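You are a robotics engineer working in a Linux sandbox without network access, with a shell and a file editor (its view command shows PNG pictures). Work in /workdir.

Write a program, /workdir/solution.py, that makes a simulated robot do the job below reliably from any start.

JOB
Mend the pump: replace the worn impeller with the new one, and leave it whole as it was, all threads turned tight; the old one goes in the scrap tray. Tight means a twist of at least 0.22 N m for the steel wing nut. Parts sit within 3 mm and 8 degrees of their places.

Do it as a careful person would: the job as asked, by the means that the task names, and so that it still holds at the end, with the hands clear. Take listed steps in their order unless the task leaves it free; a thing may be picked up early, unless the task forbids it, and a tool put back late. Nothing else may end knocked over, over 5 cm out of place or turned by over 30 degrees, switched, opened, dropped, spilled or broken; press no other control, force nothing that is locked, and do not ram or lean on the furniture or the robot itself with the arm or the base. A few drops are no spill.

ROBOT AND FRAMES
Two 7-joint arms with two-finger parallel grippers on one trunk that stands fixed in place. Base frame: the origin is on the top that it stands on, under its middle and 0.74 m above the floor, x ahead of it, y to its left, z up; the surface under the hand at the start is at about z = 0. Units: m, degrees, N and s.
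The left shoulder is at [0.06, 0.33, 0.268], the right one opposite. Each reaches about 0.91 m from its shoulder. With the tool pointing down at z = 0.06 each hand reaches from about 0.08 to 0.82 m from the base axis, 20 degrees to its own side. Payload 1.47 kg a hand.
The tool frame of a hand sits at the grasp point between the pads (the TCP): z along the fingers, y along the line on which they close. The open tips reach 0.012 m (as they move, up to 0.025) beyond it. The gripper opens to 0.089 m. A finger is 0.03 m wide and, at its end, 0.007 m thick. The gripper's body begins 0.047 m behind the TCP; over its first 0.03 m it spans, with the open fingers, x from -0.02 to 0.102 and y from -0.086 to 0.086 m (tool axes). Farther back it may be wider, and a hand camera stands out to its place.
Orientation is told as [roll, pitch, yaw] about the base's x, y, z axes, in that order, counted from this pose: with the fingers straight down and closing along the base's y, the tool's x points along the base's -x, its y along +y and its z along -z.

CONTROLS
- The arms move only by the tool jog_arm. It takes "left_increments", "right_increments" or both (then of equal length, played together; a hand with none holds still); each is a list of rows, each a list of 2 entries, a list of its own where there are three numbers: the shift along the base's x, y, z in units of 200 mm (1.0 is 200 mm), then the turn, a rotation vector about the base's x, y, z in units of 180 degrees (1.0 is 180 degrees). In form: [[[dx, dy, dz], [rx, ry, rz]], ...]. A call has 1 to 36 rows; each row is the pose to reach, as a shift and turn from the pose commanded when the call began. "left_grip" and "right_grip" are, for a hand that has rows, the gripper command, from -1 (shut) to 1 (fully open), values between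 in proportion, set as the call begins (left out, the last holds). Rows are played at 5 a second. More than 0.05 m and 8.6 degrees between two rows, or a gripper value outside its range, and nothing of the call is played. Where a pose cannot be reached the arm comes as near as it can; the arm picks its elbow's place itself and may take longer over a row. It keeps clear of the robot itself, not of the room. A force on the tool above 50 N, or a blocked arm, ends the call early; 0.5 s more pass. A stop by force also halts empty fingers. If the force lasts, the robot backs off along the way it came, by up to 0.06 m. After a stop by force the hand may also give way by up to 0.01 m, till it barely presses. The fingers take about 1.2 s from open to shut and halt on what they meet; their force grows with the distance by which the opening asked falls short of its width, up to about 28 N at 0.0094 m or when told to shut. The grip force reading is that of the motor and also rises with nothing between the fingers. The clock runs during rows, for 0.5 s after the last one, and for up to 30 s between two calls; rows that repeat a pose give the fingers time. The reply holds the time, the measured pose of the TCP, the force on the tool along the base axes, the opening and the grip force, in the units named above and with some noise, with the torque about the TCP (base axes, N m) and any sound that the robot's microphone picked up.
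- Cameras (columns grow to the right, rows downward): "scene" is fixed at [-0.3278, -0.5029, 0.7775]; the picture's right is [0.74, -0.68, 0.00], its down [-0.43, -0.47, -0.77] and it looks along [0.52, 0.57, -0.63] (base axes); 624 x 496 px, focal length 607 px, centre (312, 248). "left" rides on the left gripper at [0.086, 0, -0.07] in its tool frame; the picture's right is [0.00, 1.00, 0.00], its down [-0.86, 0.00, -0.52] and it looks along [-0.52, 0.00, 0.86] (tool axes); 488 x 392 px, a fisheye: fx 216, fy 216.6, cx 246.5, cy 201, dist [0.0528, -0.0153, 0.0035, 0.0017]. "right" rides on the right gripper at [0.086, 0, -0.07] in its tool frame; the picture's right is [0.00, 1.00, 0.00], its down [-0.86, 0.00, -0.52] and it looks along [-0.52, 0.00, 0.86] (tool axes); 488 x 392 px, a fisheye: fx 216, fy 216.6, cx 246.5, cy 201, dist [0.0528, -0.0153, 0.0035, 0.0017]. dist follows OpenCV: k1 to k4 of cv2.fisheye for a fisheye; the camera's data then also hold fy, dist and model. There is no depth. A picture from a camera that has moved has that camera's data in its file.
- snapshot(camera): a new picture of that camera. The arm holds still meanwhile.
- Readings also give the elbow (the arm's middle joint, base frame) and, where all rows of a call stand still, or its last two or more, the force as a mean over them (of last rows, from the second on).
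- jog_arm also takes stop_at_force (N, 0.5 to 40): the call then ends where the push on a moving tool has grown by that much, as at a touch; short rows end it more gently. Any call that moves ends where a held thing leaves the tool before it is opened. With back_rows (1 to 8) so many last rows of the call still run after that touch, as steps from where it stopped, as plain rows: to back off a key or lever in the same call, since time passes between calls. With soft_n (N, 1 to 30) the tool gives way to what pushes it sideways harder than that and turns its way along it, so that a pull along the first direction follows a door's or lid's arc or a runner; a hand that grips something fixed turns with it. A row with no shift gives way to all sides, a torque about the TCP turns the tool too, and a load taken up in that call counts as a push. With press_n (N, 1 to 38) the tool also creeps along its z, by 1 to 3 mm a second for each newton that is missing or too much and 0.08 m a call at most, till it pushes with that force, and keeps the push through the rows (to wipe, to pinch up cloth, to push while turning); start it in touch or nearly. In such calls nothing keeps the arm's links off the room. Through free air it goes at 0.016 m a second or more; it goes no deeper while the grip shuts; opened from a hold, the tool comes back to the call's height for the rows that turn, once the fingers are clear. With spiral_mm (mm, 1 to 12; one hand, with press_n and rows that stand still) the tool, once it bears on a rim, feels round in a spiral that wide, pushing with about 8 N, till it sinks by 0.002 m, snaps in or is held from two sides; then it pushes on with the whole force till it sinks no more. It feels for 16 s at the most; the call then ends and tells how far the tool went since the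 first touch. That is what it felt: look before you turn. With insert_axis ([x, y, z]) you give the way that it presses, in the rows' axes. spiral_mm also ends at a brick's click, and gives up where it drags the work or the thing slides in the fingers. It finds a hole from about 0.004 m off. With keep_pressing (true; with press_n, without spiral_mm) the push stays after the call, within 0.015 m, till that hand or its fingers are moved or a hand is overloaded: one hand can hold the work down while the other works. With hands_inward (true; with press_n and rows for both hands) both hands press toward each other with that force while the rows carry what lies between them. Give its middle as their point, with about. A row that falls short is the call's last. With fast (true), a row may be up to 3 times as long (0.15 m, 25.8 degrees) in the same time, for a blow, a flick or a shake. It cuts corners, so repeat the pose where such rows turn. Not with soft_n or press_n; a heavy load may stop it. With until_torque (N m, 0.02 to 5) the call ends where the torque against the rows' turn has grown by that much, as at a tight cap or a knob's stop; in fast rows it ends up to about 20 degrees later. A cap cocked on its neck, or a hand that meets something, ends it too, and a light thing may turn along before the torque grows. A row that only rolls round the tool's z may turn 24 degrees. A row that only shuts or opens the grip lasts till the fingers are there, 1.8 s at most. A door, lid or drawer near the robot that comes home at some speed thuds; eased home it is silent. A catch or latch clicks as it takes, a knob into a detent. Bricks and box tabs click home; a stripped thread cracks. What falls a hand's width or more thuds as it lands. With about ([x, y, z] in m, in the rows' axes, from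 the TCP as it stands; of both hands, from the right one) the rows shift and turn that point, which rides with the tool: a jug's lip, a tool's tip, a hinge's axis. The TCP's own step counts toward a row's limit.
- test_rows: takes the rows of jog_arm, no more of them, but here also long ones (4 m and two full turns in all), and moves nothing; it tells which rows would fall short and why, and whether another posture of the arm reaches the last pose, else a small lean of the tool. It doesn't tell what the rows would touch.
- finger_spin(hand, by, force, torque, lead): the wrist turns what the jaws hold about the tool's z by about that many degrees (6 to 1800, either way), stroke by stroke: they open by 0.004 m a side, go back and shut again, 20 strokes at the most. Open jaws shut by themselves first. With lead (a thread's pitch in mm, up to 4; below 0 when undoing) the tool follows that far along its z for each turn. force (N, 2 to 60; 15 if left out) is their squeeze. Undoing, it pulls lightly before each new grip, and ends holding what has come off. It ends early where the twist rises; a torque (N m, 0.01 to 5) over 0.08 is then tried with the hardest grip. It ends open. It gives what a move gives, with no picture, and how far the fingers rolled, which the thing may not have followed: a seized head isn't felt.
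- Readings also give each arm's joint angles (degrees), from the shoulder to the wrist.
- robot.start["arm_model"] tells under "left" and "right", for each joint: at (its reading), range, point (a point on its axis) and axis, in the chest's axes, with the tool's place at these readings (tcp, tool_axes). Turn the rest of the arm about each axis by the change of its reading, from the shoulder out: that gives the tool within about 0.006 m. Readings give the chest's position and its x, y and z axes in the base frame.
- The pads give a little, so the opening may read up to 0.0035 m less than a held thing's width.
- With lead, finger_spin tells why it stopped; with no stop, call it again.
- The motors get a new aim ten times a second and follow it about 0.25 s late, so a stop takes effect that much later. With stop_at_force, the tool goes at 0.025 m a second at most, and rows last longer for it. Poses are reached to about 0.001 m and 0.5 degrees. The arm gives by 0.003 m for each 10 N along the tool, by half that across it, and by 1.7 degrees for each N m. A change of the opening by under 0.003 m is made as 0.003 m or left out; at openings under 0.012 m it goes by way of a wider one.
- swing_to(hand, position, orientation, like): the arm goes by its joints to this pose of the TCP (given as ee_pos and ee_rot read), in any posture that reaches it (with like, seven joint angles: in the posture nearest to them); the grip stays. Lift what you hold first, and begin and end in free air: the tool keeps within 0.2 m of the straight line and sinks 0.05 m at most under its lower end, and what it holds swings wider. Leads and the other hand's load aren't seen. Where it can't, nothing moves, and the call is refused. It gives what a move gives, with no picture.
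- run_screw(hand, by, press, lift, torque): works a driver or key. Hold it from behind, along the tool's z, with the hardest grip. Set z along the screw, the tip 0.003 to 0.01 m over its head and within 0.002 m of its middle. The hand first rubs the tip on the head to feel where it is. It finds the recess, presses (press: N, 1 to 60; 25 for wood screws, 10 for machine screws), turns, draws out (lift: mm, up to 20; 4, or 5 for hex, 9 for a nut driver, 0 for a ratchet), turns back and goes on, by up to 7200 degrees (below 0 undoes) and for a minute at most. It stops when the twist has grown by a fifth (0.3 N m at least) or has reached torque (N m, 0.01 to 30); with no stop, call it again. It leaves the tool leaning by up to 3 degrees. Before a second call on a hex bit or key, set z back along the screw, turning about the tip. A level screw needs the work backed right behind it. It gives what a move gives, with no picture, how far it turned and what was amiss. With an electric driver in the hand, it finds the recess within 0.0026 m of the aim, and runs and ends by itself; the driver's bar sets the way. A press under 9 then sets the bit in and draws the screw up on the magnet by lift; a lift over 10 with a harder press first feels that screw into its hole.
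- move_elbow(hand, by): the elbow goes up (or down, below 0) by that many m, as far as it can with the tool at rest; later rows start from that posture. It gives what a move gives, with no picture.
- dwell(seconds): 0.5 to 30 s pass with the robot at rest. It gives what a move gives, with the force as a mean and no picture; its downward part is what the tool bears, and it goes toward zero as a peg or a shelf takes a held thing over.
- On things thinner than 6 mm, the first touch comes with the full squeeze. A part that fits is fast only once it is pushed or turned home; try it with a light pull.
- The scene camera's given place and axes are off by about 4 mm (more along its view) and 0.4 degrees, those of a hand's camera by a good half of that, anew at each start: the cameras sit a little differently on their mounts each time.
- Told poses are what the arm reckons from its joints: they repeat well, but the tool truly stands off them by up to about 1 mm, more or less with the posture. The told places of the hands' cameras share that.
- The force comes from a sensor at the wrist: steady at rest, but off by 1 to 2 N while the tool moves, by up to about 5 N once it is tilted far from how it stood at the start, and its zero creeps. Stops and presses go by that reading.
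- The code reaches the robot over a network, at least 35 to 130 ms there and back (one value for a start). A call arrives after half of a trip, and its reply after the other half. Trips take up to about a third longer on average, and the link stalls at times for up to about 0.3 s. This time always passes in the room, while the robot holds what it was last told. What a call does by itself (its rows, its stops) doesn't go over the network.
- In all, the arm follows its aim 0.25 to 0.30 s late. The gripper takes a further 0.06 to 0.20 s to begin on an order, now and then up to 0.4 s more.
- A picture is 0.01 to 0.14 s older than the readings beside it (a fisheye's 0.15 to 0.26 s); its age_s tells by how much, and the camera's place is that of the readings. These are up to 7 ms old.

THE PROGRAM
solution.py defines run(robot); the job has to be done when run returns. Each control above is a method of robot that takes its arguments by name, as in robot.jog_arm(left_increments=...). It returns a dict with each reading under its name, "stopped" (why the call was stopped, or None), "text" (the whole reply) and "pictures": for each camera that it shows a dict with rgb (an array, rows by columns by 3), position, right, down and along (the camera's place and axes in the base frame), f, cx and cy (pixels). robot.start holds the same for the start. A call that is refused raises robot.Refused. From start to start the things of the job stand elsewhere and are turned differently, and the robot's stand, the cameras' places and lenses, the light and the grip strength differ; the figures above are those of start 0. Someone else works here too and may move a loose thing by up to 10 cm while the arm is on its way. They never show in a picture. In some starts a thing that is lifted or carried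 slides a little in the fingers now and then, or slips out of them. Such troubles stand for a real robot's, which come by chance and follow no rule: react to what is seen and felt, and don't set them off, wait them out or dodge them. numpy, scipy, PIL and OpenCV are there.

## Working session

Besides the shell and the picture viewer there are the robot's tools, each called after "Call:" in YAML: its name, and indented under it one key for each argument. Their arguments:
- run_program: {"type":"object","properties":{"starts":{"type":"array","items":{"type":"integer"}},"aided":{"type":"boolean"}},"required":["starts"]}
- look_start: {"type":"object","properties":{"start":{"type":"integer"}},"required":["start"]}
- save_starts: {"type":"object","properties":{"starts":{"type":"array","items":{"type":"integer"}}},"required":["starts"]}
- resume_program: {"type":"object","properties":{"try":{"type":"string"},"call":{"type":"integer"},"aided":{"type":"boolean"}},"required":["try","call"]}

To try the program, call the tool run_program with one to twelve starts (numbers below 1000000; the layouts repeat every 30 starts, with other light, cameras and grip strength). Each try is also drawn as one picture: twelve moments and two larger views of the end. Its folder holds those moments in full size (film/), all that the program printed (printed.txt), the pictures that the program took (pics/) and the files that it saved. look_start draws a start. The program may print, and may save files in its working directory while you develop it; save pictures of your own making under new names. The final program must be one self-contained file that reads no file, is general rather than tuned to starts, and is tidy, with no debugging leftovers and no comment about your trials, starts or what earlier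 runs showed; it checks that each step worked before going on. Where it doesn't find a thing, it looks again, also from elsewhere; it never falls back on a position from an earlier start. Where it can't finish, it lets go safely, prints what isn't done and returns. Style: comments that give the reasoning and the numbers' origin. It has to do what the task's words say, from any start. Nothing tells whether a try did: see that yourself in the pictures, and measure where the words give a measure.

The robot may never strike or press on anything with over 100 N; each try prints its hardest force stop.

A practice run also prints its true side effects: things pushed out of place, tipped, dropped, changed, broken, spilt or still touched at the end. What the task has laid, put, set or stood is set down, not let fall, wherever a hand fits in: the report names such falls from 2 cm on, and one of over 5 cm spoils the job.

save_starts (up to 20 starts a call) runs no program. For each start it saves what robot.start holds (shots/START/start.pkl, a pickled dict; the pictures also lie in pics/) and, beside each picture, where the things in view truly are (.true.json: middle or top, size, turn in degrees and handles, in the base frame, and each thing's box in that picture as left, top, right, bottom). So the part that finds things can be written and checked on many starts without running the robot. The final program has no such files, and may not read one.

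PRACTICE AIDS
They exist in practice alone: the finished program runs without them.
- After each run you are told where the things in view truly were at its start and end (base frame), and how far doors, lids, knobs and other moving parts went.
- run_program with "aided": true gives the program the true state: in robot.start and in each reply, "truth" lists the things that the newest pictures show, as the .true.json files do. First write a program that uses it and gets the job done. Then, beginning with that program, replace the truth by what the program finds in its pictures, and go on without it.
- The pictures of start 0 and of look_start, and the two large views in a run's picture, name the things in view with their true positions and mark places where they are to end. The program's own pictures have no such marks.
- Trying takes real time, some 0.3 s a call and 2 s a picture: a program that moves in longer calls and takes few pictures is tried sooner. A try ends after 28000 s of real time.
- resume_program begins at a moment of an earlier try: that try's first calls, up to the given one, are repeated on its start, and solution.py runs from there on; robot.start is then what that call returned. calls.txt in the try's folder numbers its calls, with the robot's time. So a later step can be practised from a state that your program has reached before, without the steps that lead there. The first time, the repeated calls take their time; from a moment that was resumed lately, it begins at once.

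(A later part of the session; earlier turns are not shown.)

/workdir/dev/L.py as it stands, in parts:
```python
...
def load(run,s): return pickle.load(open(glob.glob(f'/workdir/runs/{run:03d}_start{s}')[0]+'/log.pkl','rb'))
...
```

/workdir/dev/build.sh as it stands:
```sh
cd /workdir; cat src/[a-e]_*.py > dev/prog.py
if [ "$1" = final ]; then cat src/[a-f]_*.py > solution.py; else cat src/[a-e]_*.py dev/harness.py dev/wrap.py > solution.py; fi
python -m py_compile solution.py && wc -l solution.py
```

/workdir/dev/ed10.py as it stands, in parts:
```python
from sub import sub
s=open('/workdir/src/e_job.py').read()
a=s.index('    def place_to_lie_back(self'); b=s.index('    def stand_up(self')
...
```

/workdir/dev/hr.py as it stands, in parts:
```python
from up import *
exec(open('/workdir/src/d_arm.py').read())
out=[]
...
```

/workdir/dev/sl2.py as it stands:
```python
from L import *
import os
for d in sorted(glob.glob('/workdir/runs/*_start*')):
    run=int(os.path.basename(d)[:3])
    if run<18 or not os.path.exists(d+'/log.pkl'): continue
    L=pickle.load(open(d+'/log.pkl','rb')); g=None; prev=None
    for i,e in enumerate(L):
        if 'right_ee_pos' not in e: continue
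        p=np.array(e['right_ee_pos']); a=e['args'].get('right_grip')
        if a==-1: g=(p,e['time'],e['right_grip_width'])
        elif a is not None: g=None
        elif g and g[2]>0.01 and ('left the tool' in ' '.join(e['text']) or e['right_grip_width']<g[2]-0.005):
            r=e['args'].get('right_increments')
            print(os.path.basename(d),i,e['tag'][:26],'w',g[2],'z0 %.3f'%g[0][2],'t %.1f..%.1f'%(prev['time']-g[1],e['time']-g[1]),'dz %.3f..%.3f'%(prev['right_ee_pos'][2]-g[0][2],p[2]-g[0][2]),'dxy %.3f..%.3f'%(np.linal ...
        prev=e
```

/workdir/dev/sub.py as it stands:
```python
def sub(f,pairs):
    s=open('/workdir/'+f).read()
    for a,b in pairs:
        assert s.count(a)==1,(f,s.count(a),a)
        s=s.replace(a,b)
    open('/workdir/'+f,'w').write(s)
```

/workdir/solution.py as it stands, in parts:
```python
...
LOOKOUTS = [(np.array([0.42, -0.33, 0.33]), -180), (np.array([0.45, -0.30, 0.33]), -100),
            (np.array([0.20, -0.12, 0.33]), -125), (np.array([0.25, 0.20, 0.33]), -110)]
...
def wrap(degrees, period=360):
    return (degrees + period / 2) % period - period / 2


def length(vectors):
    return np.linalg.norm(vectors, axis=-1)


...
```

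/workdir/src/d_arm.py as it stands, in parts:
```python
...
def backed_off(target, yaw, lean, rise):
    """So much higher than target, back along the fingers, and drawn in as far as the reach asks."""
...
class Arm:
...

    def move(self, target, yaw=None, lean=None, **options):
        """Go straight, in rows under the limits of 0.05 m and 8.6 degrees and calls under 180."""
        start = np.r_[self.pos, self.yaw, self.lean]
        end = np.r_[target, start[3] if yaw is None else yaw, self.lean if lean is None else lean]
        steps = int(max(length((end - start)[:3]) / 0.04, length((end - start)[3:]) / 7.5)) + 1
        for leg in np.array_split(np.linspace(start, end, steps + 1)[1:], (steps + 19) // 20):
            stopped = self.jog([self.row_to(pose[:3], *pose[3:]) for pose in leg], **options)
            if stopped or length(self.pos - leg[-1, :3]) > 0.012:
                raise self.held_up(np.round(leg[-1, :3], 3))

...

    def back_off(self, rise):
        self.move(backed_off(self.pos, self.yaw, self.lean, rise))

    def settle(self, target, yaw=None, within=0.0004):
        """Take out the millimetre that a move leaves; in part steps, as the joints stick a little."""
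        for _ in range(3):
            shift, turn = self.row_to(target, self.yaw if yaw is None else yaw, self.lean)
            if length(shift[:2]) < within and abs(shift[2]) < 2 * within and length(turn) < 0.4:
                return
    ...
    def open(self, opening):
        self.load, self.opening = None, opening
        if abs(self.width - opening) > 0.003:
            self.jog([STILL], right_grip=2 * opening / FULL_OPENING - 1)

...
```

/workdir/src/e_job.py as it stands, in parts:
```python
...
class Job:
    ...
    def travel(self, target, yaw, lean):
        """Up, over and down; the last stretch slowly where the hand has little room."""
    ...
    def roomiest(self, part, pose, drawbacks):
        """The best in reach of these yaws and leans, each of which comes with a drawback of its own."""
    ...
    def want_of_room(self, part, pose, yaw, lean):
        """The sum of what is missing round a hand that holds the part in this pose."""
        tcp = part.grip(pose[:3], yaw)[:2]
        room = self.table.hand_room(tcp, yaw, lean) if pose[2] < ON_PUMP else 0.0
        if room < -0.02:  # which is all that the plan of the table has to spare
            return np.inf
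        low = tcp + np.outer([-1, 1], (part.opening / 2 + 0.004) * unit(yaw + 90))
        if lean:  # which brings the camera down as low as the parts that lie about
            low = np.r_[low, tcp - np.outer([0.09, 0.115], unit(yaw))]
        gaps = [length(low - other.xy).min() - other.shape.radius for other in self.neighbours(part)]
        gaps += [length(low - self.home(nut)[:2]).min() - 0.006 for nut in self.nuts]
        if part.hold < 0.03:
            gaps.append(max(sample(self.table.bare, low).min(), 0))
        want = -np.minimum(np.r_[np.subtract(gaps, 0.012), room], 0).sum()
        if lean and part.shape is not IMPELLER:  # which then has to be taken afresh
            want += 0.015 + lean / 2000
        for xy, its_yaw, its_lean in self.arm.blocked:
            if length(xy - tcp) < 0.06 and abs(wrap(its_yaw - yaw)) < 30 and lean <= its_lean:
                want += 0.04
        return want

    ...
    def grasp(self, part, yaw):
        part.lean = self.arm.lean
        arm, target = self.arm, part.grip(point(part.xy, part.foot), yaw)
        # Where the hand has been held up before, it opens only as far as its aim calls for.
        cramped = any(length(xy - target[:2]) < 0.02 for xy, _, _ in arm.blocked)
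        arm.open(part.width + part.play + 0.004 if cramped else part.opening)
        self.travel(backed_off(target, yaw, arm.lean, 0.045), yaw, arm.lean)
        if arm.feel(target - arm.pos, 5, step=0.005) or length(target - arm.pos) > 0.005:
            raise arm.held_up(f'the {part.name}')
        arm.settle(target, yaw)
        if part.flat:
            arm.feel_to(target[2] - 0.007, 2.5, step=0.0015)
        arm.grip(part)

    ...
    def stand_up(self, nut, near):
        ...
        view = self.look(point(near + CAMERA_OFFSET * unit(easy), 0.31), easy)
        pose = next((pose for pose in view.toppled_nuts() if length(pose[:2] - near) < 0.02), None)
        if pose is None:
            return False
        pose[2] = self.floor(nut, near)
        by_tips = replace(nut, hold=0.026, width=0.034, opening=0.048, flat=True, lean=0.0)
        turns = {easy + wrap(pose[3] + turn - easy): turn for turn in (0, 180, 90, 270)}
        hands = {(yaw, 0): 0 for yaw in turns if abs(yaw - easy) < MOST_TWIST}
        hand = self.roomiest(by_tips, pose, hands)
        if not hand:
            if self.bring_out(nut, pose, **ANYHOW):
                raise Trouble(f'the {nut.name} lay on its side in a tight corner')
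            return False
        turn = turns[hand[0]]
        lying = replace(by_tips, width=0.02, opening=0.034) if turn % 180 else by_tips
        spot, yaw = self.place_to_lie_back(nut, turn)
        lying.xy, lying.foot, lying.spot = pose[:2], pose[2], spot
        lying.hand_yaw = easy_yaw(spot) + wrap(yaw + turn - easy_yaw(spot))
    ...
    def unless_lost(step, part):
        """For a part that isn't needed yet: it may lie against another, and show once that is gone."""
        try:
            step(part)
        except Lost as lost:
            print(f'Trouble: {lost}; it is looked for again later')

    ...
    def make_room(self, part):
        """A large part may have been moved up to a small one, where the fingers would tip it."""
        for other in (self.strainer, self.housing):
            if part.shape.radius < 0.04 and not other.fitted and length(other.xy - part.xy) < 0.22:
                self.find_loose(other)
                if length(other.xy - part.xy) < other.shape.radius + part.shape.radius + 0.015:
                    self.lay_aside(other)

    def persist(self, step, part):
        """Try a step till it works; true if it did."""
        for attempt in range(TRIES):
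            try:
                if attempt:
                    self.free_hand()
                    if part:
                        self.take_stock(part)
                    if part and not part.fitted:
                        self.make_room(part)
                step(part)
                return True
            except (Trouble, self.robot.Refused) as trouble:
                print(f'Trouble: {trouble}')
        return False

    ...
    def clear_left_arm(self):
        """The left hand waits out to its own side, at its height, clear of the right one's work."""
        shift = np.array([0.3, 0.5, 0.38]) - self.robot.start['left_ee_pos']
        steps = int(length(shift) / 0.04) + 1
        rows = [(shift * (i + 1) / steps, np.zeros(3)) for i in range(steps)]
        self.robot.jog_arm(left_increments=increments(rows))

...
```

```bash
cd /workdir; cat dev/L.py dev/pp.py; cd dev; python sl2.py 2>&1 | cut -c1-170 | tail -40
```

```text
import pickle,cv2,numpy as np,glob,sys
def load(run,s): return pickle.load(open(glob.glob(f'/workdir/runs/{run:03d}_start{s}')[0]+'/log.pkl','rb'))
def pic(e):
    p=dict(e['pic']); p['rgb']=cv2.imdecode(p['rgb'],1); return p
def tr(e,name): return [t for t in e.get('truth') or [] if name in t['name'] and 'centre' in t]
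def show(L,a,b,name=None):
    for i in range(a,min(b,len(L))):
        e=L[i]
        if 'right_ee_pos' not in e: print(i,e['call'],e['tag']); continue
        A=e['args']; r=A.get('right_increments'); o={k[:5]:v for k,v in A.items() if 'incr' not in k}
        t=sorted(tr(e,name),key=lambda t:np.hypot(*(np.array(t['centre'][:2])-e['right_ee_pos'][:2])))[:1] if name else []
        print(i,e['time'],(r[0],np.round(np.array(r[1][0])*200,1).tolist(),round(r[1][1][2]*180,1)) if r else e['call'],o or '',e['right_ee_pos'],e['right_ee_rot'][2],'F',e['right_wrist_force'],'w',e['right_grip_width'],[x.split('):')[-1][:28] for x in e['text']] or '',*[(x['centre'][:2],x['foot_top_z'][0],x['yaw'],x['tilt']) for x in t])
if __name__=='__main__':
    a=sys.argv; show(load(int(a[1]),int(a[2])),int(a[3]),int(a[4]),a[5] if len(a)>5 else None)
from L import *
import ov
def get(run,s,i):
    L=load(run,s)
    while 'pic' not in L[i]: i+=1
    return i,L[i]
if __name__=='__main__':
    ims=[]; k=float(sys.argv[1]); cols=int(sys.argv[2])
    for a in sys.argv[3:]:
        run,s,i=map(int,a.split(':')); i,e=get(run,s,i); im=pic(e)['rgb']
        im=(255*(im/255)**0.75).astype(np.uint8)
        im=cv2.resize(im,None,fx=k,fy=k,interpolation=cv2.INTER_CUBIC); cv2.putText(im,f'{s}:{i} {e["tag"]}',(5,18),0,0.6,(255,255,0),1); ims.append(im)
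    ov.sheet(ims,cols)
019_start16 497 held housing w 0.0492 z0 0.068 t 0.0..1.3 dz 0.000..0.071 dxy 0.000..0.000 2 left
019_start20 312 onpump wear ring w 0.0569 z0 0.176 t 3.0..5.7 dz 0.137..0.137 dxy 0.001..0.353 9 left
019_start22 545 heldpump strainer w 0.03 z0 0.057 t 2.2..4.0 dz 0.069..0.260 dxy 0.001..0.000 6 left
019_start7 107 onpump wing nut w 0.0147 z0 0.201 t 10.9..13.9 dz -0.107..-0.157 dxy 0.161..0.161 9 left
020_start1 181 take off the second wing n w 0.014 z0 0.202 t 5.7..8.7 dz 0.111..0.111 dxy 0.001..0.348 18 left
020_start18 445 put on the housing w 0.0497 z0 0.065 t 0.0..1.9 dz 0.000..0.204 dxy 0.000..0.001 6 left
024_start17 20 pick up the gasket w 0.0112 z0 0.025 t 2.2..3.6 dz 0.285..0.285 dxy 0.001..0.138 10 left
030_start1 110 take off the second wing n w 0.0344 z0 0.025 t 3.4..5.2 dz 0.287..0.067 dxy 0.012..0.012 6 width
032_start18 479 put on the wear ring w 0.0568 z0 0.028 t 0.0..2.1 dz 0.000..0.240 dxy 0.000..0.001 8 left
032_start18 501 put on the wear ring w 0.0564 z0 0.028 t 0.0..2.4 dz 0.000..0.276 dxy 0.000..0.000 8 left
032_start30 539 put on the first wing nut w 0.0148 z0 0.029 t 2.4..3.9 dz 0.285..0.284 dxy 0.001..0.100 11 left
032_start35 460 put on the housing w 0.0495 z0 0.065 t 0.0..1.3 dz 0.000..0.125 dxy 0.000..0.001 8 left
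037_start41 181 take off the second wing n w 0.0141 z0 0.200 t 5.9..8.7 dz 0.113..0.113 dxy 0.000..0.307 18 left
037_start43 520 put on the new impeller w 0.0213 z0 0.040 t 0.0..1.2 dz 0.000..0.128 dxy 0.000..0.068 6 left
037_start52 328 take off the housing w 0.0497 z0 0.165 t 0.0..2.1 dz 0.000..0.037 dxy 0.000..0.001 17 left
041_start41 500 take off the second wing n w 0.0346 z0 0.025 t 1.1..3.3 dz 0.049..0.049 dxy 0.002..0.001 9 left
041_start41 1026 take off the second wing n w 0.0346 z0 0.025 t 0.0..2.0 dz 0.000..0.205 dxy 0.000..0.000 6 left
043_start64 284 take off the strainer w 0.03 z0 0.196 t 1.4..2.7 dz 0.020..0.124 dxy 0.001..0.001 4 left
043_start71 509 put on the wear ring w 0.0567 z0 0.028 t 0.0..2.1 dz 0.000..0.249 dxy 0.000..0.000 8 left
048_start84 103 off housing w 0.0496 z0 0.165 t 0.0..3.8 dz 0.000..0.078 dxy 0.000..0.001 17 left
048_start84 202 off worn impeller w 0.0218 z0 0.152 t 0.0..2.1 dz 0.000..0.034 dxy 0.000..0.001 7 left
048_start84 212 test w 0.0207 z0 0.152 t 0.0..2.1 dz 0.000..0.036 dxy 0.000..0.000 9 left
049_start64 184 off second wing nut w 0.0148 z0 0.201 t 5.4..8.1 dz 0.032..0.033 dxy 0.001..0.258 18 left
049_start64 618 dropped strainer w 0.03 z0 0.057 t 0.0..1.4 dz 0.000..0.142 dxy 0.000..0.000 8 left
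049_start77 457 dropped third wing nut w 0.0147 z0 0.029 t 1.8..3.4 dz 0.204..0.206 dxy 0.000..0.040 5 left
049_start77 483 dropped third wing nut w 0.0147 z0 0.029 t 1.8..2.5 dz 0.204..0.204 dxy 0.001..0.001 8 left
050_start67 296 dropped third wing nut w 0.0148 z0 0.201 t 0.0..3.1 dz 0.000..-0.004 dxy 0.000..0.007 9 left
050_start69 1260 dropped worn impeller w 0.0211 z0 0.040 t 0.0..1.8 dz 0.000..0.178 dxy 0.000..0.001 8 left
050_start72 106 off first wing nut w 0.0147 z0 0.201 t 5.5..8.1 dz 0.112..0.113 dxy 0.001..0.131 9 left
```

```bash
cd /workdir; python dev/L.py 50 72 560 616 | cut -c1-220
```

```text
560 test_rows dropped third wing nut
561 test_rows dropped third wing nut
562 test_rows dropped third wing nut
563 test_rows dropped third wing nut
564 test_rows dropped third wing nut
565 test_rows dropped third wing nut
566 test_rows dropped third wing nut
567 test_rows dropped third wing nut
568 test_rows dropped third wing nut
569 test_rows dropped third wing nut
570 test_rows dropped third wing nut
571 test_rows dropped third wing nut
572 test_rows dropped third wing nut
573 test_rows dropped third wing nut
574 test_rows dropped third wing nut
575 test_rows dropped third wing nut
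576 test_rows dropped third wing nut
577 test_rows dropped third wing nut
578 test_rows dropped third wing nut
579 test_rows dropped third wing nut
580 test_rows dropped third wing nut
581 test_rows dropped third wing nut
582 test_rows dropped third wing nut
583 test_rows dropped third wing nut
584 test_rows dropped third wing nut
585 test_rows dropped third wing nut
586 test_rows dropped third wing nut
587 test_rows dropped third wing nut
588 693.0 (2, [3.6, 25.8, 71.7], -0.0)  [0.1309, 0.1904, 0.1983] -98.0 F [-0.4, 0.0, -0.4] w 0.042 ['right hand out of reach, app']
589 693.8 (2, [3.6, 25.8, 71.7], -0.0)  [0.1309, 0.1904, 0.1983] -98.0 F [-0.6, 0.2, -0.3] w 0.042 ['right hand out of reach, app']
590 694.5 (2, [3.6, 25.8, 71.7], -0.0)  [0.1309, 0.1904, 0.1983] -98.0 F [-0.5, 0.1, -0.3] w 0.042 ['right hand out of reach, app']
591 snapshot dropped third wing nut
592 695.6 (1, [0.0, 0.0, 0.0], 0.0) {'right': 0.12359550561797761} [0.1309, 0.1904, 0.1983] -98.0 F [-0.5, 0.1, -0.3] w 0.0499 
593 696.4 (1, [1.6, 11.4, 31.7], -0.0)  [0.1309, 0.1904, 0.1983] -98.0 F [-0.5, 0.1, -0.3] w 0.0499 ['right hand out of reach, app']
594 697.4 dwell {'secon': 0.5} [0.1309, 0.1904, 0.1983] -98.0 F [-0.5, 0.0, -0.2] w 0.0499 
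595 snapshot dropped third wing nut
596 698.3 (1, [1.6, 11.4, 31.7], -0.0)  [0.1309, 0.1904, 0.1983] -98.0 F [-0.5, 0.0, -0.3] w 0.0499 ['right hand out of reach, app']
597 699.3 dwell {'secon': 0.5} [0.1309, 0.1904, 0.1983] -98.0 F [-0.6, 0.0, -0.4] w 0.0499 
598 snapshot dropped third wing nut
599 700.2 (1, [1.6, 11.4, 31.7], -0.0)  [0.1309, 0.1904, 0.1983] -98.0 F [-0.6, 0.1, -0.3] w 0.0499 ['right hand out of reach, app']
600 701.2 dwell {'secon': 0.5} [0.1309, 0.1904, 0.1983] -98.0 F [-0.5, -0.1, -0.2] w 0.0499 
601 snapshot dropped third wing nut
602 703.7 (1, [1.6, 11.4, 31.7], -0.0)  [0.1309, 0.1904, 0.1983] -98.0 F [-0.6, 0.1, -0.3] w 0.0499 ['right hand out of reach, app']
603 704.8 dwell {'secon': 0.5} [0.1309, 0.1904, 0.1983] -98.0 F [-0.6, 0.0, -0.3] w 0.0499 
604 snapshot off strainer
605 705.6 (1, [1.6, 11.4, 31.7], -0.0)  [0.1309, 0.1904, 0.1983] -98.0 F [-0.6, 0.1, -0.3] w 0.0499 ['right hand out of reach, app']
606 706.6 dwell {'secon': 0.5} [0.1309, 0.1904, 0.1983] -98.0 F [-0.5, 0.0, -0.3] w 0.0499 
607 snapshot off strainer
608 707.6 (1, [1.6, 11.4, 31.7], -0.0)  [0.1309, 0.1904, 0.1983] -98.0 F [-0.6, 0.0, -0.4] w 0.0499 ['right hand out of reach, app']
609 708.6 dwell {'secon': 0.5} [0.1309, 0.1904, 0.1983] -98.0 F [-0.5, 0.0, -0.4] w 0.0499 
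610 snapshot off strainer
611 711.2 (2, [3.6, 25.8, 71.7], -0.0)  [0.1309, 0.1904, 0.1983] -98.0 F [-0.5, 0.0, -0.4] w 0.0499 ['right hand out of reach, app']
612 712.0 (2, [3.6, 25.8, 71.7], -0.0)  [0.1309, 0.1904, 0.1983] -98.0 F [-0.6, 0.1, -0.4] w 0.0499 ['right hand out of reach, app']
613 712.7 (2, [3.6, 25.8, 71.7], -0.0)  [0.1309, 0.1904, 0.1983] -98.0 F [-0.6, 0.1, -0.4] w 0.0499 ['right hand out of reach, app']
614 713.5 (2, [3.6, 25.8, 71.7], -0.0)  [0.1309, 0.1904, 0.1983] -98.0 F [-0.6, 0.0, -0.4] w 0.0499 ['right hand out of reach, app']
615 714.2 (2, [3.6, 25.8, 71.7], -0.0)  [0.1309, 0.1904, 0.1983] -98.0 F [-0.6, -0.1, -0.4] w 0.0499 ['right hand out of reach, app']
```

```bash
cd /workdir; python dev/L.py 50 72 370 440 | grep -v test_rows | cut -c1-200; python - <<'E'
import sys; sys.path.insert(0,'dev')
from L import *
L=load(50,72)
last=None
for i in range(400,592):
    e=L[i]
    if 'right_joint angles' in e and e['call']!='dwell': print(i,e['right_joint angles'],e['right_elbow'],e['right_ee_rot'],e['text'] if i>=588 or 'reach' in str(e['text']) else '')
E
```

```text
370 578.9 dwell {'secon': 0.5} [0.215, 0.165, 0.0961] -136.6 F [-0.5, 0.3, 0.0] w 0.042 
371 snapshot dropped third wing nut
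373 580.4 (4, [0.0, 0.0, 133.9], -0.0)  [0.2149, 0.1645, 0.2297] -136.6 F [-0.6, 0.1, 0.0] w 0.042 
374 582.2 (6, [-69.1, -170.2, 40.3], -38.2)  [0.1456, -0.0051, 0.2695] -174.8 F [-0.8, 0.3, 0.0] w 0.042 
375 583.2 dwell {'secon': 0.5} [0.1462, -0.0042, 0.2694] -174.7 F [-0.6, 0.1, 0.0] w 0.042 
376 snapshot dropped third wing nut
378 587.1 (9, [108.7, -88.4, -39.4], 64.5)  [0.2546, -0.0932, 0.2309] -110.1 F [-0.6, -0.1, 0.1] w 0.042 
379 588.5 (4, [0.3, 0.6, -134.4], -0.1)  [0.255, -0.0922, 0.096] -110.6 F [-0.7, -0.4, 0.1] w 0.042 
380 589.5 dwell {'secon': 0.5} [0.255, -0.0921, 0.0963] -110.6 F [-0.7, -0.2, 0.0] w 0.042 
381 snapshot dropped third wing nut
382 591.2 (4, [0.0, 0.0, 133.7], -0.0)  [0.2552, -0.0928, 0.2298] -110.6 F [-0.4, -0.1, 0.0] w 0.042 
383 592.6 (4, [-60.0, -67.1, 80.2], -17.9)  [0.1947, -0.1594, 0.3099] -128.3 F [-0.9, 0.4, 1.1] w 0.042 
384 593.6 dwell {'secon': 0.5} [0.1948, -0.1592, 0.3098] -128.2 F [-0.6, 0.3, 0.3] w 0.042 
385 snapshot dropped third wing nut
388 594.9 (1, [0.0, 0.0, 0.0], 0.0) {'right': -0.2359550561797752} [0.1948, -0.1592, 0.3097] -128.2 F [-0.7, 0.4, 0.3] w 0.0341 
389 596.2 (3, [53.0, 68.5, -79.7], 7.7)  [0.2479, -0.0915, 0.2296] -120.5 F [-0.8, -0.1, 0.5] w 0.0341 
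390 597.6 (4, [-0.1, 0.8, -158.6], 0.0)  [0.2485, -0.0908, 0.0719] -120.6 F [-0.5, 0.0, 0.3] w 0.0341 
391 599.4 (10, [-0.7, 0.1, -45.9], 0.0) {'stop_': 5} [0.2475, -0.0903, 0.0526] -120.5 F [-0.7, -0.2, 1.5] w 0.0341 [' the force on the tool chang']
392 601.1 (6, [0.0, 0.0, 217.4], 0.0)  [0.2479, -0.0906, 0.269] -120.5 F [-1.0, 0.2, -0.4] w 0.0341 
394 602.7 (4, [-102.1, 84.9, 1.0], 15.7)  [0.1454, -0.0058, 0.2712] -105.0 F [-0.7, 0.0, 0.0] w 0.0341 
395 603.7 dwell {'secon': 0.5} [0.1455, -0.0059, 0.2711] -105.1 F [-0.7, 0.2, 0.1] w 0.0341 
396 snapshot dropped third wing nut
398 606.4 (10, [0.3, 0.2, -1.1], 70.3)  [0.1459, -0.0054, 0.2699] -34.6 F [-0.4, 0.3, -0.2] w 0.0341 
399 607.4 dwell {'secon': 0.5} [0.1457, -0.0054, 0.2698] -34.5 F [-0.5, 0.2, -0.1] w 0.0341 
400 snapshot dropped third wing nut
402 611.9 (19, [0.1, -0.3, 0.2], -140.3)  [0.146, -0.0058, 0.2698] -174.8 F [-0.8, -0.2, -0.2] w 0.0341 
403 613.0 dwell {'secon': 0.5} [0.146, -0.0058, 0.2697] -174.8 F [-0.5, 0.5, 0.2] w 0.0341 
404 snapshot dropped third wing nut
405 622.9 (1, [0.0, 0.0, 0.0], 0.0) {'right': -0.05617977528089879} [0.146, -0.0058, 0.2696] -174.8 F [-0.4, 0.5, 0.3] w 0.042 
406 625.5 (10, [-0.9, 2.4, -9.6], 70.2)  [0.1449, -0.0029, 0.2602] -104.6 F [-0.3, 0.4, 0.0] w 0.042 
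407 626.5 dwell {'secon': 0.5} [0.1453, -0.003, 0.2604] -104.8 F [-0.3, 0.3, 0.1] w 0.042 
408 snapshot dropped third wing nut
409 629.0 (9, [-0.2, -0.4, -0.4], 60.2)  [0.1452, -0.0029, 0.26] -44.6 F [-0.3, 0.1, 0.2] w 0.042 
410 630.0 dwell {'secon': 0.5} [0.1453, -0.0029, 0.2598] -44.7 F [-0.3, 0.1, 0.2] w 0.042 
411 snapshot dropped third wing nut
412 633.9 (16, [-0.2, -0.5, 0.2], -119.9)  [0.1447, -0.0041, 0.2597] -164.5 F [-0.6, 0.1, -0.1] w 0.042 
413 634.9 dwell {'secon': 0.5} [0.1448, -0.0042, 0.2597] -164.3 F [-0.5, 0.1, -0.1] w 0.042 
414 snapshot dropped third wing nut
415 636.0 (1, [0.0, 0.0, 0.0], 0.0) {'right': 0.12359550561797761} [0.1448, -0.0042, 0.2596] -164.3 F [-0.5, 0.0, -0.1] w 0.0499 
416 638.1 (8, [31.4, 54.5, 0.4], 57.3)  [0.1761, 0.0508, 0.2611] -107.3 F [-0.7, 0.1, -0.2] w 0.0499 
417 639.2 dwell {'secon': 0.5} [0.1759, 0.0505, 0.2611] -107.4 F [-0.6, 0.1, -0.1] w 0.0499 
418 snapshot dropped third wing nut
419 640.8 (1, [0.0, 0.0, 0.0], 0.0) {'right': -0.05617977528089879} [0.176, 0.0505, 0.2611] -106.9 F [-0.7, 0.1, 0.0] w 0.042 
421 643.8 (12, [-30.2, -56.2, 2.4], -87.9)  [0.1459, -0.0061, 0.2633] 164.7 F [-1.0, 0.8, 0.4] w 0.042 
422 644.9 dwell {'secon': 0.5} [0.1465, -0.0058, 0.2629] 164.8 F [-0.4, 0.5, -0.1] w 0.042 
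423 snapshot dropped third wing nut
425 648.2 (13, [-0.7, 0.1, 7.1], 90.4)  [0.1458, -0.0059, 0.2702] -104.6 F [-0.8, 0.3, 0.2] w 0.042 
426 649.2 dwell {'secon': 0.5} [0.1456, -0.0059, 0.2701] -104.7 F [-0.8, 0.4, 0.3] w 0.042 
427 snapshot dropped third wing nut
429 652.7 (7, [110.5, -88.7, -40.1], -47.5)  [0.2559, -0.0949, 0.2302] -152.2 F [-0.6, 0.2, 0.2] w 0.042 
430 658.6 (4, [0.2, 0.3, -133.7], -0.0) {'stop_': 6} [0.256, -0.0941, 0.0963] -152.1 F [-0.6, 0.3, 0.0] w 0.042 
431 659.7 dwell {'secon': 0.5} [0.256, -0.0941, 0.0962] -152.1 F [-0.8, 0.2, 0.0] w 0.042 
432 snapshot dropped third wing nut
435 661.2 (4, [0.0, 0.0, 133.8], -0.0)  [0.256, -0.094, 0.2303] -152.1 F [-0.5, 0.2, 0.1] w 0.042 
436 664.4 (9, [-122.8, 295.7, -0.3], 53.5)  [0.1343, 0.2003, 0.2296] -98.5 F [-0.9, 0.5, 0.2] w 0.042 
437 666.5 (4, [-7.9, -46.7, -133.1], 0.4)  [0.1257, 0.1537, 0.0969] -97.7 F [-0.6, 0.2, 0.1] w 0.042 
438 667.6 dwell {'secon': 0.5} [0.1258, 0.1536, 0.0968] -97.7 F [-0.6, 0.2, 0.1] w 0.042 
439 snapshot dropped third wing nut
402 [59.8, -28.5, 12.7, 136.1, 6.6, 71.9, 63.8] [0.002, -0.4061, 0.5501] [-0.1, -0.3, -174.8] 
405 [59.8, -28.5, 12.7, 136.2, 6.6, 71.9, 63.7] [0.002, -0.4061, 0.5501] [-0.1, -0.2, -174.8] 
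406 [73.2, -27.0, 2.1, 137.2, 0.7, 69.8, -0.6] [0.033, -0.412, 0.5529] [0.3, 0.0, -104.6] 
409 [84.4, -27.2, -7.7, 137.2, -3.7, 69.9, -56.6] [0.0592, -0.418, 0.552] [-0.1, 0.0, -44.6] 
412 [61.8, -27.9, 11.6, 137.4, 5.8, 70.0, 54.5] [0.0071, -0.406, 0.5509] [0.0, 0.0, -164.5] 
415 [61.8, -27.9, 11.5, 137.4, 5.7, 70.0, 54.4] [0.0081, -0.406, 0.551] [0.0, 0.0, -164.3] 
416 [67.9, -14.7, 4.7, 126.7, 1.3, 68.1, -0.8] [0.0469, -0.351, 0.565] [0.0, -0.2, -107.3] 
419 [67.9, -14.8, 4.7, 126.8, 1.3, 68.1, -1.2] [0.0469, -0.351, 0.565] [0.0, -0.1, -106.9] 
421 [57.9, -28.9, 14.6, 137.4, 7.2, 70.7, 83.7] [-0.0031, -0.4049, 0.5491] [-0.2, 0.2, 164.7] 
425 [74.8, -27.9, 0.4, 136.3, 0.1, 71.5, -0.4] [0.036, -0.4171, 0.5521] [0.1, 0.1, -104.6] 
429 [56.9, -33.3, -5.9, 146.6, -3.4, 66.4, 25.5] [0.0009, -0.4309, 0.542] [-0.2, 0.2, -152.2] 
430 [55.8, -18.4, -5.9, 159.7, -3.1, 39.0, 24.7] [0.04, -0.369, 0.5629] [0.2, -0.3, -152.1] 
435 [56.4, -32.7, -5.2, 146.1, -3.2, 66.7, 25.4] [0.001, -0.428, 0.543] [0.2, -0.1, -152.1] 
436 [77.8, 31.3, 6.2, 72.3, -2.7, 96.4, 2.3] [0.0958, -0.1368, 0.491] [0.2, -19.8, -98.5] 
437 [75.8, 28.0, 7.4, 99.9, -2.8, 72.5, 2.0] [0.0989, -0.1499, 0.502] [-0.5, -20.1, -97.7] 
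441 [76.2, 29.5, 8.2, 80.2, -3.5, 90.5, 2.6] [0.0981, -0.144, 0.4971] [0.1, -19.9, -98.0] ['right hand out of reach, approached as far as the arm can: row 4 (row 4: the arm would meet the other arm; short by 0.034 m and 0.0 degrees)']
481 [76.1, 29.5, 8.2, 80.2, -3.5, 90.5, 2.6] [0.0981, -0.144, 0.4971] [0.1, -19.9, -98.0] ['right hand out of reach, approached as far as the arm can: row 1 (row 1: the arm would meet the other arm; short by 0.034 m and 0.0 degrees)']
485 [76.1, 29.5, 8.2, 80.2, -3.5, 90.5, 2.6] [0.0981, -0.144, 0.4971] [0.1, -19.9, -98.0] ['right hand out of reach, approached as far as the arm can: row 1 (row 1: the arm would meet the other arm; short by 0.034 m and 0.0 degrees)']
489 [76.1, 29.5, 8.2, 80.2, -3.5, 90.5, 2.6] [0.0981, -0.144, 0.4971] [0.1, -19.9, -98.0] ['right hand out of reach, approached as far as the arm can: row 1 (row 1: the arm would meet the other arm; short by 0.038 m and 0.0 degrees)']
546 [76.1, 29.5, 8.2, 80.2, -3.5, 90.5, 2.6] [0.0981, -0.144, 0.4971] [0.1, -19.9, -98.0] ['right hand out of reach, approached as far as the arm can: row 1 (row 1: the arm would meet the other arm; short by 0.038 m and 0.0 degrees)']
588 [76.1, 29.5, 8.2, 80.2, -3.5, 90.5, 2.6] [0.0981, -0.144, 0.4971] [0.1, -19.9, -98.0] ['right hand out of reach, approached as far as the arm can: row 1 (row 1: the arm would meet the other arm; short by 0.038 m and 0.0 degrees)']
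589 [76.1, 29.5, 8.2, 80.2, -3.5, 90.5, 2.6] [0.0981, -0.144, 0.4971] [0.1, -19.9, -98.0] ['right hand out of reach, approached as far as the arm can: row 1 (row 1: the arm would meet the other arm; short by 0.038 m and 0.0 degrees)']
590 [76.1, 29.5, 8.2, 80.2, -3.5, 90.5, 2.6] [0.0981, -0.144, 0.4971] [0.1, -19.9, -98.0] ['right hand out of reach, approached as far as the arm can: row 1 (row 1: the arm would meet the other arm; short by 0.038 m and 0.0 degrees)']
```

```bash
cd /workdir; python dev/L.py 50 60 263 340 | grep -v -e test_rows -e dwell | cut -c1-130 | sed -n 14,60p; grep -n "see third" runs/050_start60/steps.txt | sed -n 1,14p | cut -c1-120
```

```text
284 478.9 (16, [-0.6, -0.2, 0.1], -119.9)  [0.1438, -0.003, 0.2603] -164.2 F [-0.1, 0.6, -0.5] w 0.0424 
286 snapshot dropped third wing nut
287 481.1 (1, [0.0, 0.0, 0.0], 0.0) {'right': 0.12359550561797761} [0.1437, -0.003, 0.2603] -164.0 F [-0.1, 0.5, -0.1] w 0.0504 
288 483.4 (8, [30.8, 53.7, -0.3], 57.3)  [0.174, 0.0501, 0.2599] -106.8 F [0.0, 0.3, -0.1] w 0.0504 
290 snapshot dropped third wing nut
291 485.8 (1, [0.0, 0.0, 0.0], 0.0) {'right': -0.05617977528089879} [0.1738, 0.05, 0.2601] -106.9 F [0.1, 0.5, -0.3] w 0.0424 
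293 488.9 (12, [-27.8, -57.4, 3.4], -87.1)  [0.1464, -0.0073, 0.2633] 166.1 F [0.0, 0.5, -0.2] w 0.0424 
295 snapshot dropped third wing nut
297 493.2 (12, [-0.3, -0.5, 6.6], 88.9)  [0.1462, -0.0077, 0.27] -105.0 F [-0.2, 0.4, -0.4] w 0.0424 
299 snapshot dropped third wing nut
301 497.6 (6, [1.4, 213.4, -39.6], -2.8)  [0.1473, 0.2059, 0.2298] -107.8 F [0.4, 0.6, 0.5] w 0.0424 
302 499.8 (4, [-16.2, -40.1, -133.3], -0.1)  [0.1317, 0.1664, 0.0975] -107.9 F [0.1, 0.6, -0.5] w 0.0424 
304 snapshot dropped third wing nut
306 502.5 (4, [16.1, 39.3, 132.5], 0.0)  [0.1479, 0.2061, 0.2304] -107.9 F [-0.2, 0.5, -0.9] w 0.0424 
307 505.4 (11, [-1.9, -213.5, 39.6], 71.5)  [0.1452, -0.0079, 0.2691] -35.0 F [-0.1, 1.0, -0.5] w 0.0424 
309 snapshot dropped third wing nut
311 512.0 (14, [66.8, 173.5, -38.9], -102.9)  [0.2125, 0.1647, 0.2301] -137.9 F [0.1, 0.8, -0.5] w 0.0424 
312 517.9 (4, [-0.5, 1.2, -133.6], 0.0) {'stop_': 6} [0.2118, 0.1659, 0.0966] -137.9 F [-0.1, 0.5, -0.4] w 0.0424 
314 snapshot dropped third wing nut
316 520.8 (4, [0.0, 0.0, 133.1], 0.0)  [0.2113, 0.1653, 0.23] -138.0 F [-0.1, 0.5, -0.4] w 0.0424 
317 522.5 (5, [-65.3, -172.7, 40.0], -36.9)  [0.1466, -0.0071, 0.2697] -175.1 F [0.0, 0.6, -0.2] w 0.0424 
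319 snapshot dropped third wing nut
321 526.0 (2, [0.0, 0.0, 40.2], 0.0)  [0.1459, -0.0066, 0.3102] -175.0 F [-0.1, 0.8, -0.2] w 0.0424 
322 528.9 (11, [274.1, -323.4, 19.8], -5.0)  [0.4207, -0.3304, 0.3297] -179.9 F [-0.3, 1.0, -0.5] w 0.0424 
324 snapshot dropped third wing nut
326 531.9 move_elbow {'hand': 'right', 'by': 0.3} [0.4206, -0.3297, 0.33] -179.9 F [-0.2, 0.8, -0.5] w 0.0424 ['right hand out of 
327 534.7 (11, [73.4, -29.1, -20.0], 68.8)  [0.4942, -0.359, 0.3102] -109.5 F [0.0, 1.0, -0.2] w 0.0424 
328 537.5 (7, [-38.3, -106.7, -213.7], 0.1)  [0.456, -0.4648, 0.0963] -109.9 F [0.1, 1.0, -0.7] w 0.0424 
330 snapshot dropped third wing nut
332 541.9 (7, [38.7, 106.8, 213.7], -0.2)  [0.4949, -0.3591, 0.3098] -109.6 F [-0.1, 1.0, -0.7] w 0.0424 
333 543.3 (4, [-44.9, 59.1, 20.2], 9.5)  [0.449, -0.2999, 0.3302] -99.8 F [-0.2, 0.7, -0.4] w 0.0424 
335 snapshot dropped third wing nut
336 546.7 (1, [0.0, 0.0, 0.0], 0.0)  [0.4493, -0.2992, 0.3302] -99.9 F [0.0, 0.7, -0.2] w 0.0424 
338 549.8 (11, [-303.3, 291.8, -20.2], -5.0)  [0.1459, -0.0076, 0.31] -104.9 F [-0.2, 0.6, -0.5] w 0.0424 
339 550.8 (2, [0.1, 0.2, -40.0], -0.0)  [0.1462, -0.0075, 0.2696] -104.9 F [0.2, 0.7, -0.6] w 0.0424 
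13:198/327s   see third wing nut [0.1437, -0.0018, 0.167, 90.5364] 1.37 True
15:281/471s   see third wing nut [0.1451, 0.0035, 0.173, -25.8669] 0.35 False
16:284/475s   see third wing nut [0.1387, 0.0015, 0.173, 57.4411] 0.48 False
17:287/480s   see third wing nut [0.1497, -0.0014, 0.173, 23.0628] 0.37 False
19:296/490s   see third wing nut [0.1465, -0.0035, 0.167, -78.9633] 0.38 False
20:305/501s   see third wing nut [0.137, 0.1101, 0.0, 41.7361] 0.01 False
21:315/519s   see third wing nut [0.2054, 0.1767, 0.0, 82.6704] 0.08 False
22:331/539s   see third wing nut [0.4488, -0.4932, 0.0, 81.6306] 0.61 False
23:353/574s   see third wing nut [0.145, 0.0033, 0.173, 77.6592] 0.31 False
24:356/578s   see third wing nut [0.1386, 0.0018, 0.173, 57.8117] 0.49 False
25:359/583s   see third wing nut [0.1498, -0.0013, 0.173, 22.2643] 0.41 False
27:368/593s   see third wing nut [0.1463, -0.0039, 0.167, -80.2652] 0.32 False
28:394/629s   see third wing nut [0.4499, -0.4872, 0.0, 116.5363] 0.35 False
29:412/662s   see third wing nut [0.1451, 0.0033, 0.173, 80.4556] 0.34 False
```

```bash
cd /workdir; python dev/L.py 50 69 320 433 "wing nut" | grep -e stop_ -e "force on" | cut -c1-230; cd dev; python pp.py 1.0 3 50:60:310 50:60:320 50:69:335 50:72:385 50:65:330 50:60:990
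```

```text
343 545.6 (11, [-23.3, -7.1, -45.0], 0.0) {'stop_': 5} [0.1575, -0.2799, 0.0556] -162.9 F [-0.2, 0.2, 0.0] w 0.0424 ['right hand out of reach, app'] ([0.129, -0.289], -0.006, 26.0, 84)
373 587.4 (11, [-15.3, -18.1, -45.6], 0.0) {'stop_': 5} [0.1479, -0.2772, 0.0342] -128.1 F [0.3, 0.4, 1.7] w 0.0211 [' the force on the tool chang'] ([0.129, -0.29], -0.006, 29.0, 90)
401 629.0 (11, [-13.8, -18.9, -44.8], 0.0) {'stop_': 5} [0.1524, -0.2702, 0.05] -124.3 F [0.3, 0.0, 0.1] w 0.0211 ['right hand out of reach, app'] ([0.129, -0.29], -0.005, 29.0, 90)
430 669.9 (11, [-13.2, -20.7, -45.0], 0.0) {'stop_': 5} [0.1511, -0.2687, 0.0519] -121.1 F [0.3, 0.0, 0.0] w 0.0211 ['right hand out of reach, app'] ([0.129, -0.29], -0.005, 29.0, 90)
```

View /workdir/pics/a.png

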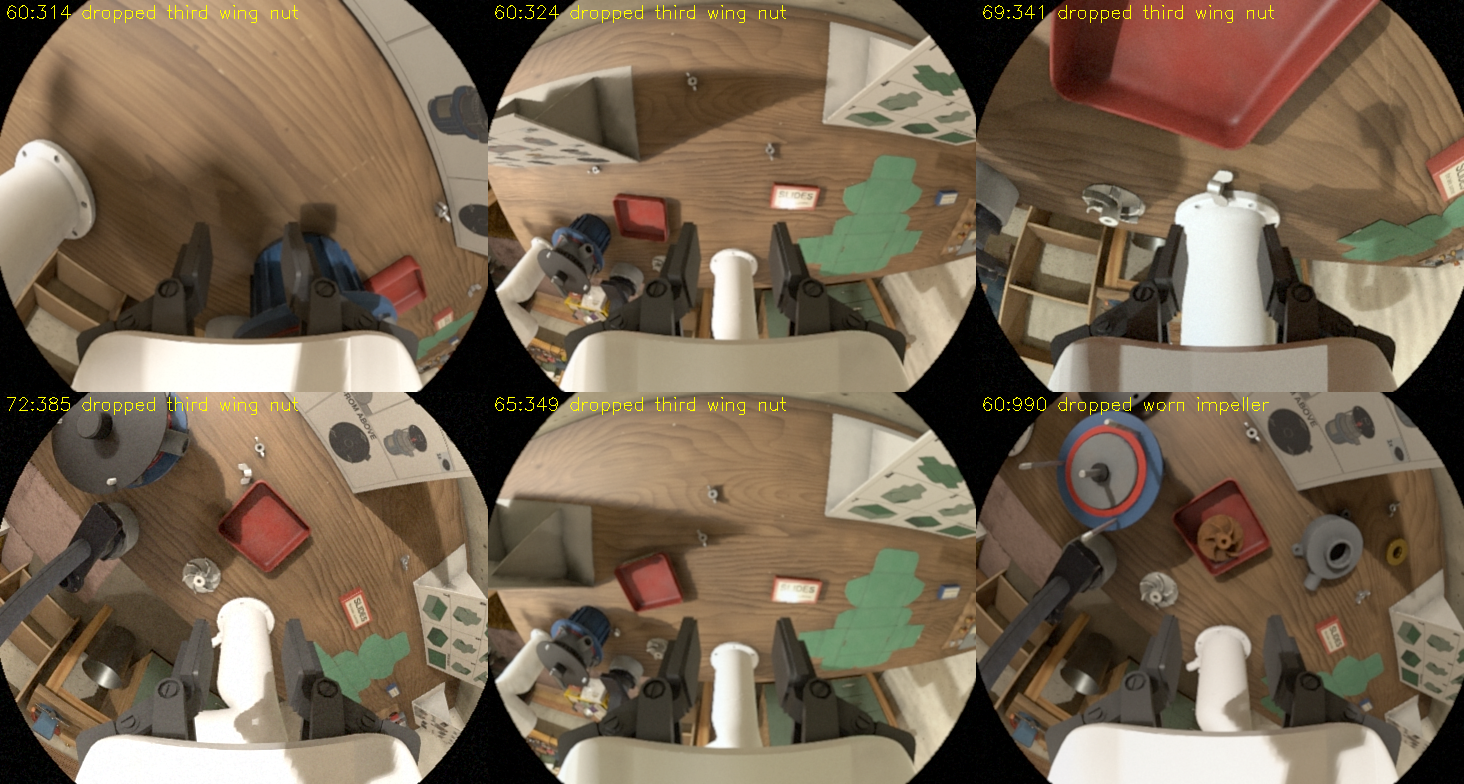

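```bash
cd /workdir; rm -rf old/src50; cp -r src old/src50; cd dev; python - <<'E'
from sub import sub
sub('src/d_arm.py',[
("""    def back_off(self, rise):
        self.move(backed_off(self.pos, self.yaw, self.lean, rise))
""","""    def back_off(self, rise):
        \"\"\"A leaning wrist can come up against the other arm on the way, and is then drawn upright.\"\"\"
        start = self.pos
        try:
            self.move(backed_off(start, self.yaw, self.lean, rise))
        except OutOfReach:
            self.move(backed_off(start, self.yaw, 0.0, rise), lean=0.0, stop_at_force=6)
"""),
("""    def move(self, target, yaw=None""","""    def was_held_up(self, xy):
        return any(length(place - xy) < 0.02 for place, _, _ in self.blocked)

    def move(self, target, yaw=None"""),
])
sub('src/e_job.py',[
("""        cramped = any(length(xy - target[:2]) < 0.02 for xy, _, _ in arm.blocked)
        arm.open(part.width + part.play + 0.004 if cramped else part.opening)
""","""        arm.open(part.width + part.play + 0.004 if arm.was_held_up(target[:2]) else part.opening)
"""),
("""        hand = self.roomiest(by_tips, pose, hands)
""","""        hand = not arm.was_held_up(near) and self.roomiest(by_tips, pose, hands)
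"""),
("""            if length(xy - tcp) < 0.06 and abs(wrap(its_yaw - yaw)) < 30 and lean <= its_lean:
                want += 0.04
""","""            if length(xy - tcp) < 0.06 and lean <= its_lean:
                # Half a turn on, the camera is elsewhere but the fingers are not.
                want += 0.02 * sum(abs(wrap(its_yaw - yaw, period)) < 30 for period in (180, 360))
"""),
("""                    if part and not part.fitted:
                        self.make_room(part)
""","""                    if part and not part.fitted:
                        self.unless_lost(self.make_room, part)
"""),
])
E
cd /workdir; sh dev/build.sh; cat >> solution.py <<'E'
def experiment(J, L):
    arm=J.arm; J.clear_left_arm()
    def st(t): print(t, arm.pos, round(arm.yaw), arm.lean, [x[-90:] for x in L.log[-1]['text']])
    arm.move(np.array([0.255,-0.094,0.30]),-152,0); st('a')
    arm.move(np.array([0.1343,0.2003,0.2296]),-98.5,20); st('b')
    arm.move(np.array([0.1257,0.1537,0.0969]),-98,20); st('c')
    try: arm.back_off(0.134)
    except Trouble as t: print(t)
    st('d')
    try: arm.move(np.array([0.1309,0.1904,0.1983]),-98,20)
    except Trouble as t: print(t)
    st('e')
    try: arm.back_off(0.072)
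    except Trouble as t: print(t)
    st('f')
    J.travel(*LOOKOUTS[0],0.0); st('g')
E
awk 'length>105{print FILENAME":"FNR": "length}' src/*.py
```

```text
1607 solution.py
```

Call:
run_program:
  starts: [72]
  aided: true

```text
start 72: the program ran to its end; ended at 18 s after 12 calls; force stops 0; side effects: none; picture: runs/051_start72/film.png
truly, at the start (base frame, m): pump gasket middle [0.175, 0.05, 0.101], turned -90.0 degrees; new impeller middle [0.062, -0.186, 0.013], turned -139.0 degrees; pump housing middle [0.184, 0.042, 0.129], turned -90.0 degrees; pump strainer middle [0.175, 0.05, 0.164], turned -90.0 degrees; steel wing nut middle [0.237, 0.05, 0.177], turned -90.0 degrees; steel wing nut middle [0.144, 0.104, 0.177], turned -90.0 degrees; steel wing nut middle [0.144, -0.004, 0.177], turned -90.0 degrees; scrap tray top [0.216, -0.182, 0.004], turned 99.0 degrees; pump leaflet middle [0.476, -0.014, 0.133], turned -89.0 degrees; pump motor middle [0.175, 0.05, 0.088], turned -90.0 degrees
truly, at the end (base frame, m): pump gasket middle [0.175, 0.05, 0.101], turned -90.0 degrees; new impeller middle [0.062, -0.186, 0.013], turned -139.0 degrees; pump housing middle [0.184, 0.042, 0.129], turned -90.0 degrees; pump strainer middle [0.175, 0.05, 0.164], turned -90.0 degrees; steel wing nut middle [0.237, 0.05, 0.177], turned -90.0 degrees; steel wing nut middle [0.144, 0.104, 0.177], turned -90.0 degrees; steel wing nut middle [0.144, -0.004, 0.177], turned -90.0 degrees; scrap tray top [0.216, -0.182, 0.004], turned 99.0 degrees; pump motor middle [0.175, 0.05, 0.088], turned -90.0 degrees; pump leaflet middle [0.476, -0.014, 0.133], turned -89.0 degrees; scrap tray middle [0.216, -0.182, 0.014], turned -81.0 degrees
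3/9s a [ 0.2559 -0.0941  0.2998] -152 -0.0 []
4/11s b [0.1348 0.2005 0.2295] -99 20.0 []
5/12s c [0.1243 0.1538 0.0978] -98 20.0 []
7/15s the hand did not get to [0.124 0.154 0.232]
7/15s d [0.129  0.1847 0.1997] -98 20.0 ['arm can: row 1 (row 1: the arm would meet the other arm; short by 0.
8/15s e [0.1317 0.1912 0.1997] -98 20.0 []
10/17s the hand did not get to [0.132 0.191 0.272]
10/17s f [0.1311 0.1912 0.2009] -98 20.0 ['arm can: row 1 (row 1: the arm would meet the other arm; short by 0
12/18s ~^^^^^^
  File "solution.py", line 1623, in experiment
    J.travel(*LOOKOUTS[0],0.0); st('g')
    ~~~~
~~~~~~~^^^^^^^^^^^^^^^^^^
  File "solution.py", line 750, in travel
    arm.back_off(top - arm.pos[2])
    ~~~~~~~~~~~~^^^^^^^^^^^^^^^^^^
  File "solution.py", line 631, in back_off
    self.move(backed_off(start, self.yaw, 0.0, rise), lean=0.0, stop_at_force=6)
    ~~~~~~~~~^^^^^^^^^^^^^^^^^^^^^^^^^^^^^^^^^^^^^^^^^^^^^^^^^^^^^^^^^^^^^^^^^^^
  File "solution.py", line 617, in move
    raise self.held_up(np.round(leg[-1, :3], 3))
<run_path>.OutOfReach: the hand did not get to [0.131 0.191 0.31 ]
```

```bash
cd /workdir/dev; python - <<'E'
from sub import sub
sub('src/d_arm.py',[
("""            self.move(backed_off(start, self.yaw, 0.0, rise), lean=0.0, stop_at_force=6)
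""","""            self.move(self.pos, lean=0.0, stop_at_force=6)
            self.move(backed_off(start, self.yaw, 0.0, rise))
""")])
E
cd /workdir; sed -n '/^def experiment/,$p' solution.py > dev/probe_back.py; sh dev/build.sh; cat dev/probe_back.py >> solution.py
```

```text
1608 solution.py
```

Call:
run_program:
  starts: [72]
  aided: true

```text
start 72: the program ran to its end; ended at 21 s after 15 calls; force stops 0; side effects: none; picture: runs/052_start72/film.png
truly, at the start (base frame, m): pump gasket middle [0.175, 0.05, 0.101], turned -90.0 degrees; new impeller middle [0.062, -0.186, 0.013], turned -139.0 degrees; pump housing middle [0.184, 0.042, 0.129], turned -90.0 degrees; pump strainer middle [0.175, 0.05, 0.164], turned -90.0 degrees; steel wing nut middle [0.237, 0.05, 0.177], turned -90.0 degrees; steel wing nut middle [0.144, 0.104, 0.177], turned -90.0 degrees; steel wing nut middle [0.144, -0.004, 0.177], turned -90.0 degrees; scrap tray top [0.216, -0.182, 0.004], turned 99.0 degrees; pump leaflet middle [0.476, -0.014, 0.133], turned -89.0 degrees; pump motor middle [0.175, 0.05, 0.088], turned -90.0 degrees
truly, at the end (base frame, m): pump gasket middle [0.175, 0.05, 0.101], turned -90.0 degrees; new impeller middle [0.062, -0.186, 0.013], turned -139.0 degrees; pump housing middle [0.184, 0.042, 0.129], turned -90.0 degrees; pump strainer middle [0.175, 0.05, 0.164], turned -90.0 degrees; steel wing nut middle [0.237, 0.05, 0.177], turned -90.0 degrees; steel wing nut middle [0.144, 0.104, 0.177], turned -90.0 degrees; steel wing nut middle [0.144, -0.004, 0.177], turned -90.0 degrees; scrap tray top [0.216, -0.182, 0.004], turned 99.0 degrees; pump motor middle [0.175, 0.05, 0.088], turned -90.0 degrees; pump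 leaflet middle [0.476, -0.014, 0.133], turned -89.0 degrees; scrap tray middle [0.216, -0.182, 0.014], turned -81.0 degrees
3/9s a [ 0.2546 -0.094   0.2992] -152 -0.0 []
4/11s b [0.1348 0.2005 0.2298] -99 20.0 []
5/12s c [0.1261 0.153  0.0981] -98 20.0 []
8/16s d [0.1267 0.1525 0.2309] -98 16.0 []
9/17s e [0.1303 0.1908 0.1988] -98 20.0 []
12/19s the hand did not get to [0.13  0.191 0.271]
12/19s f [0.1304 0.19   0.1988] -98 16.0 ['arm can: row 1 (row 1: the arm would meet the other arm; short by 0
15/21s eriment(J, L)
                                  ~~~~~~~~~~^^^^^^
  File "solution.py", line 1624, in ex
 experiment
    J.travel(*LOOKOUTS[0],0.0); st('g')
    ~~~~~~~~^^^^^^^^^^^^^^^^^^
  File "solution.py", line 751, in travel
    arm.back_off(top - arm.pos[2])
    ~~~~~~~~~~~~^^^^^^^^^^^^^^^^^^
  File "solution.py", line 632, in back_off
    self.move(backed_off(start, self.yaw, 0.0, rise))
    ~~~~~~~~~^^^^^^^^^^^^^^^^^^^^^^^^^^^^^^^^^^^^^^^^
  File "solution.py", line 617, in move
    raise self.held_up(np.round(leg[-1, :3], 3))
<run_path>.OutOfReach: the hand did not get to [0.13 0.19 0.31]
```

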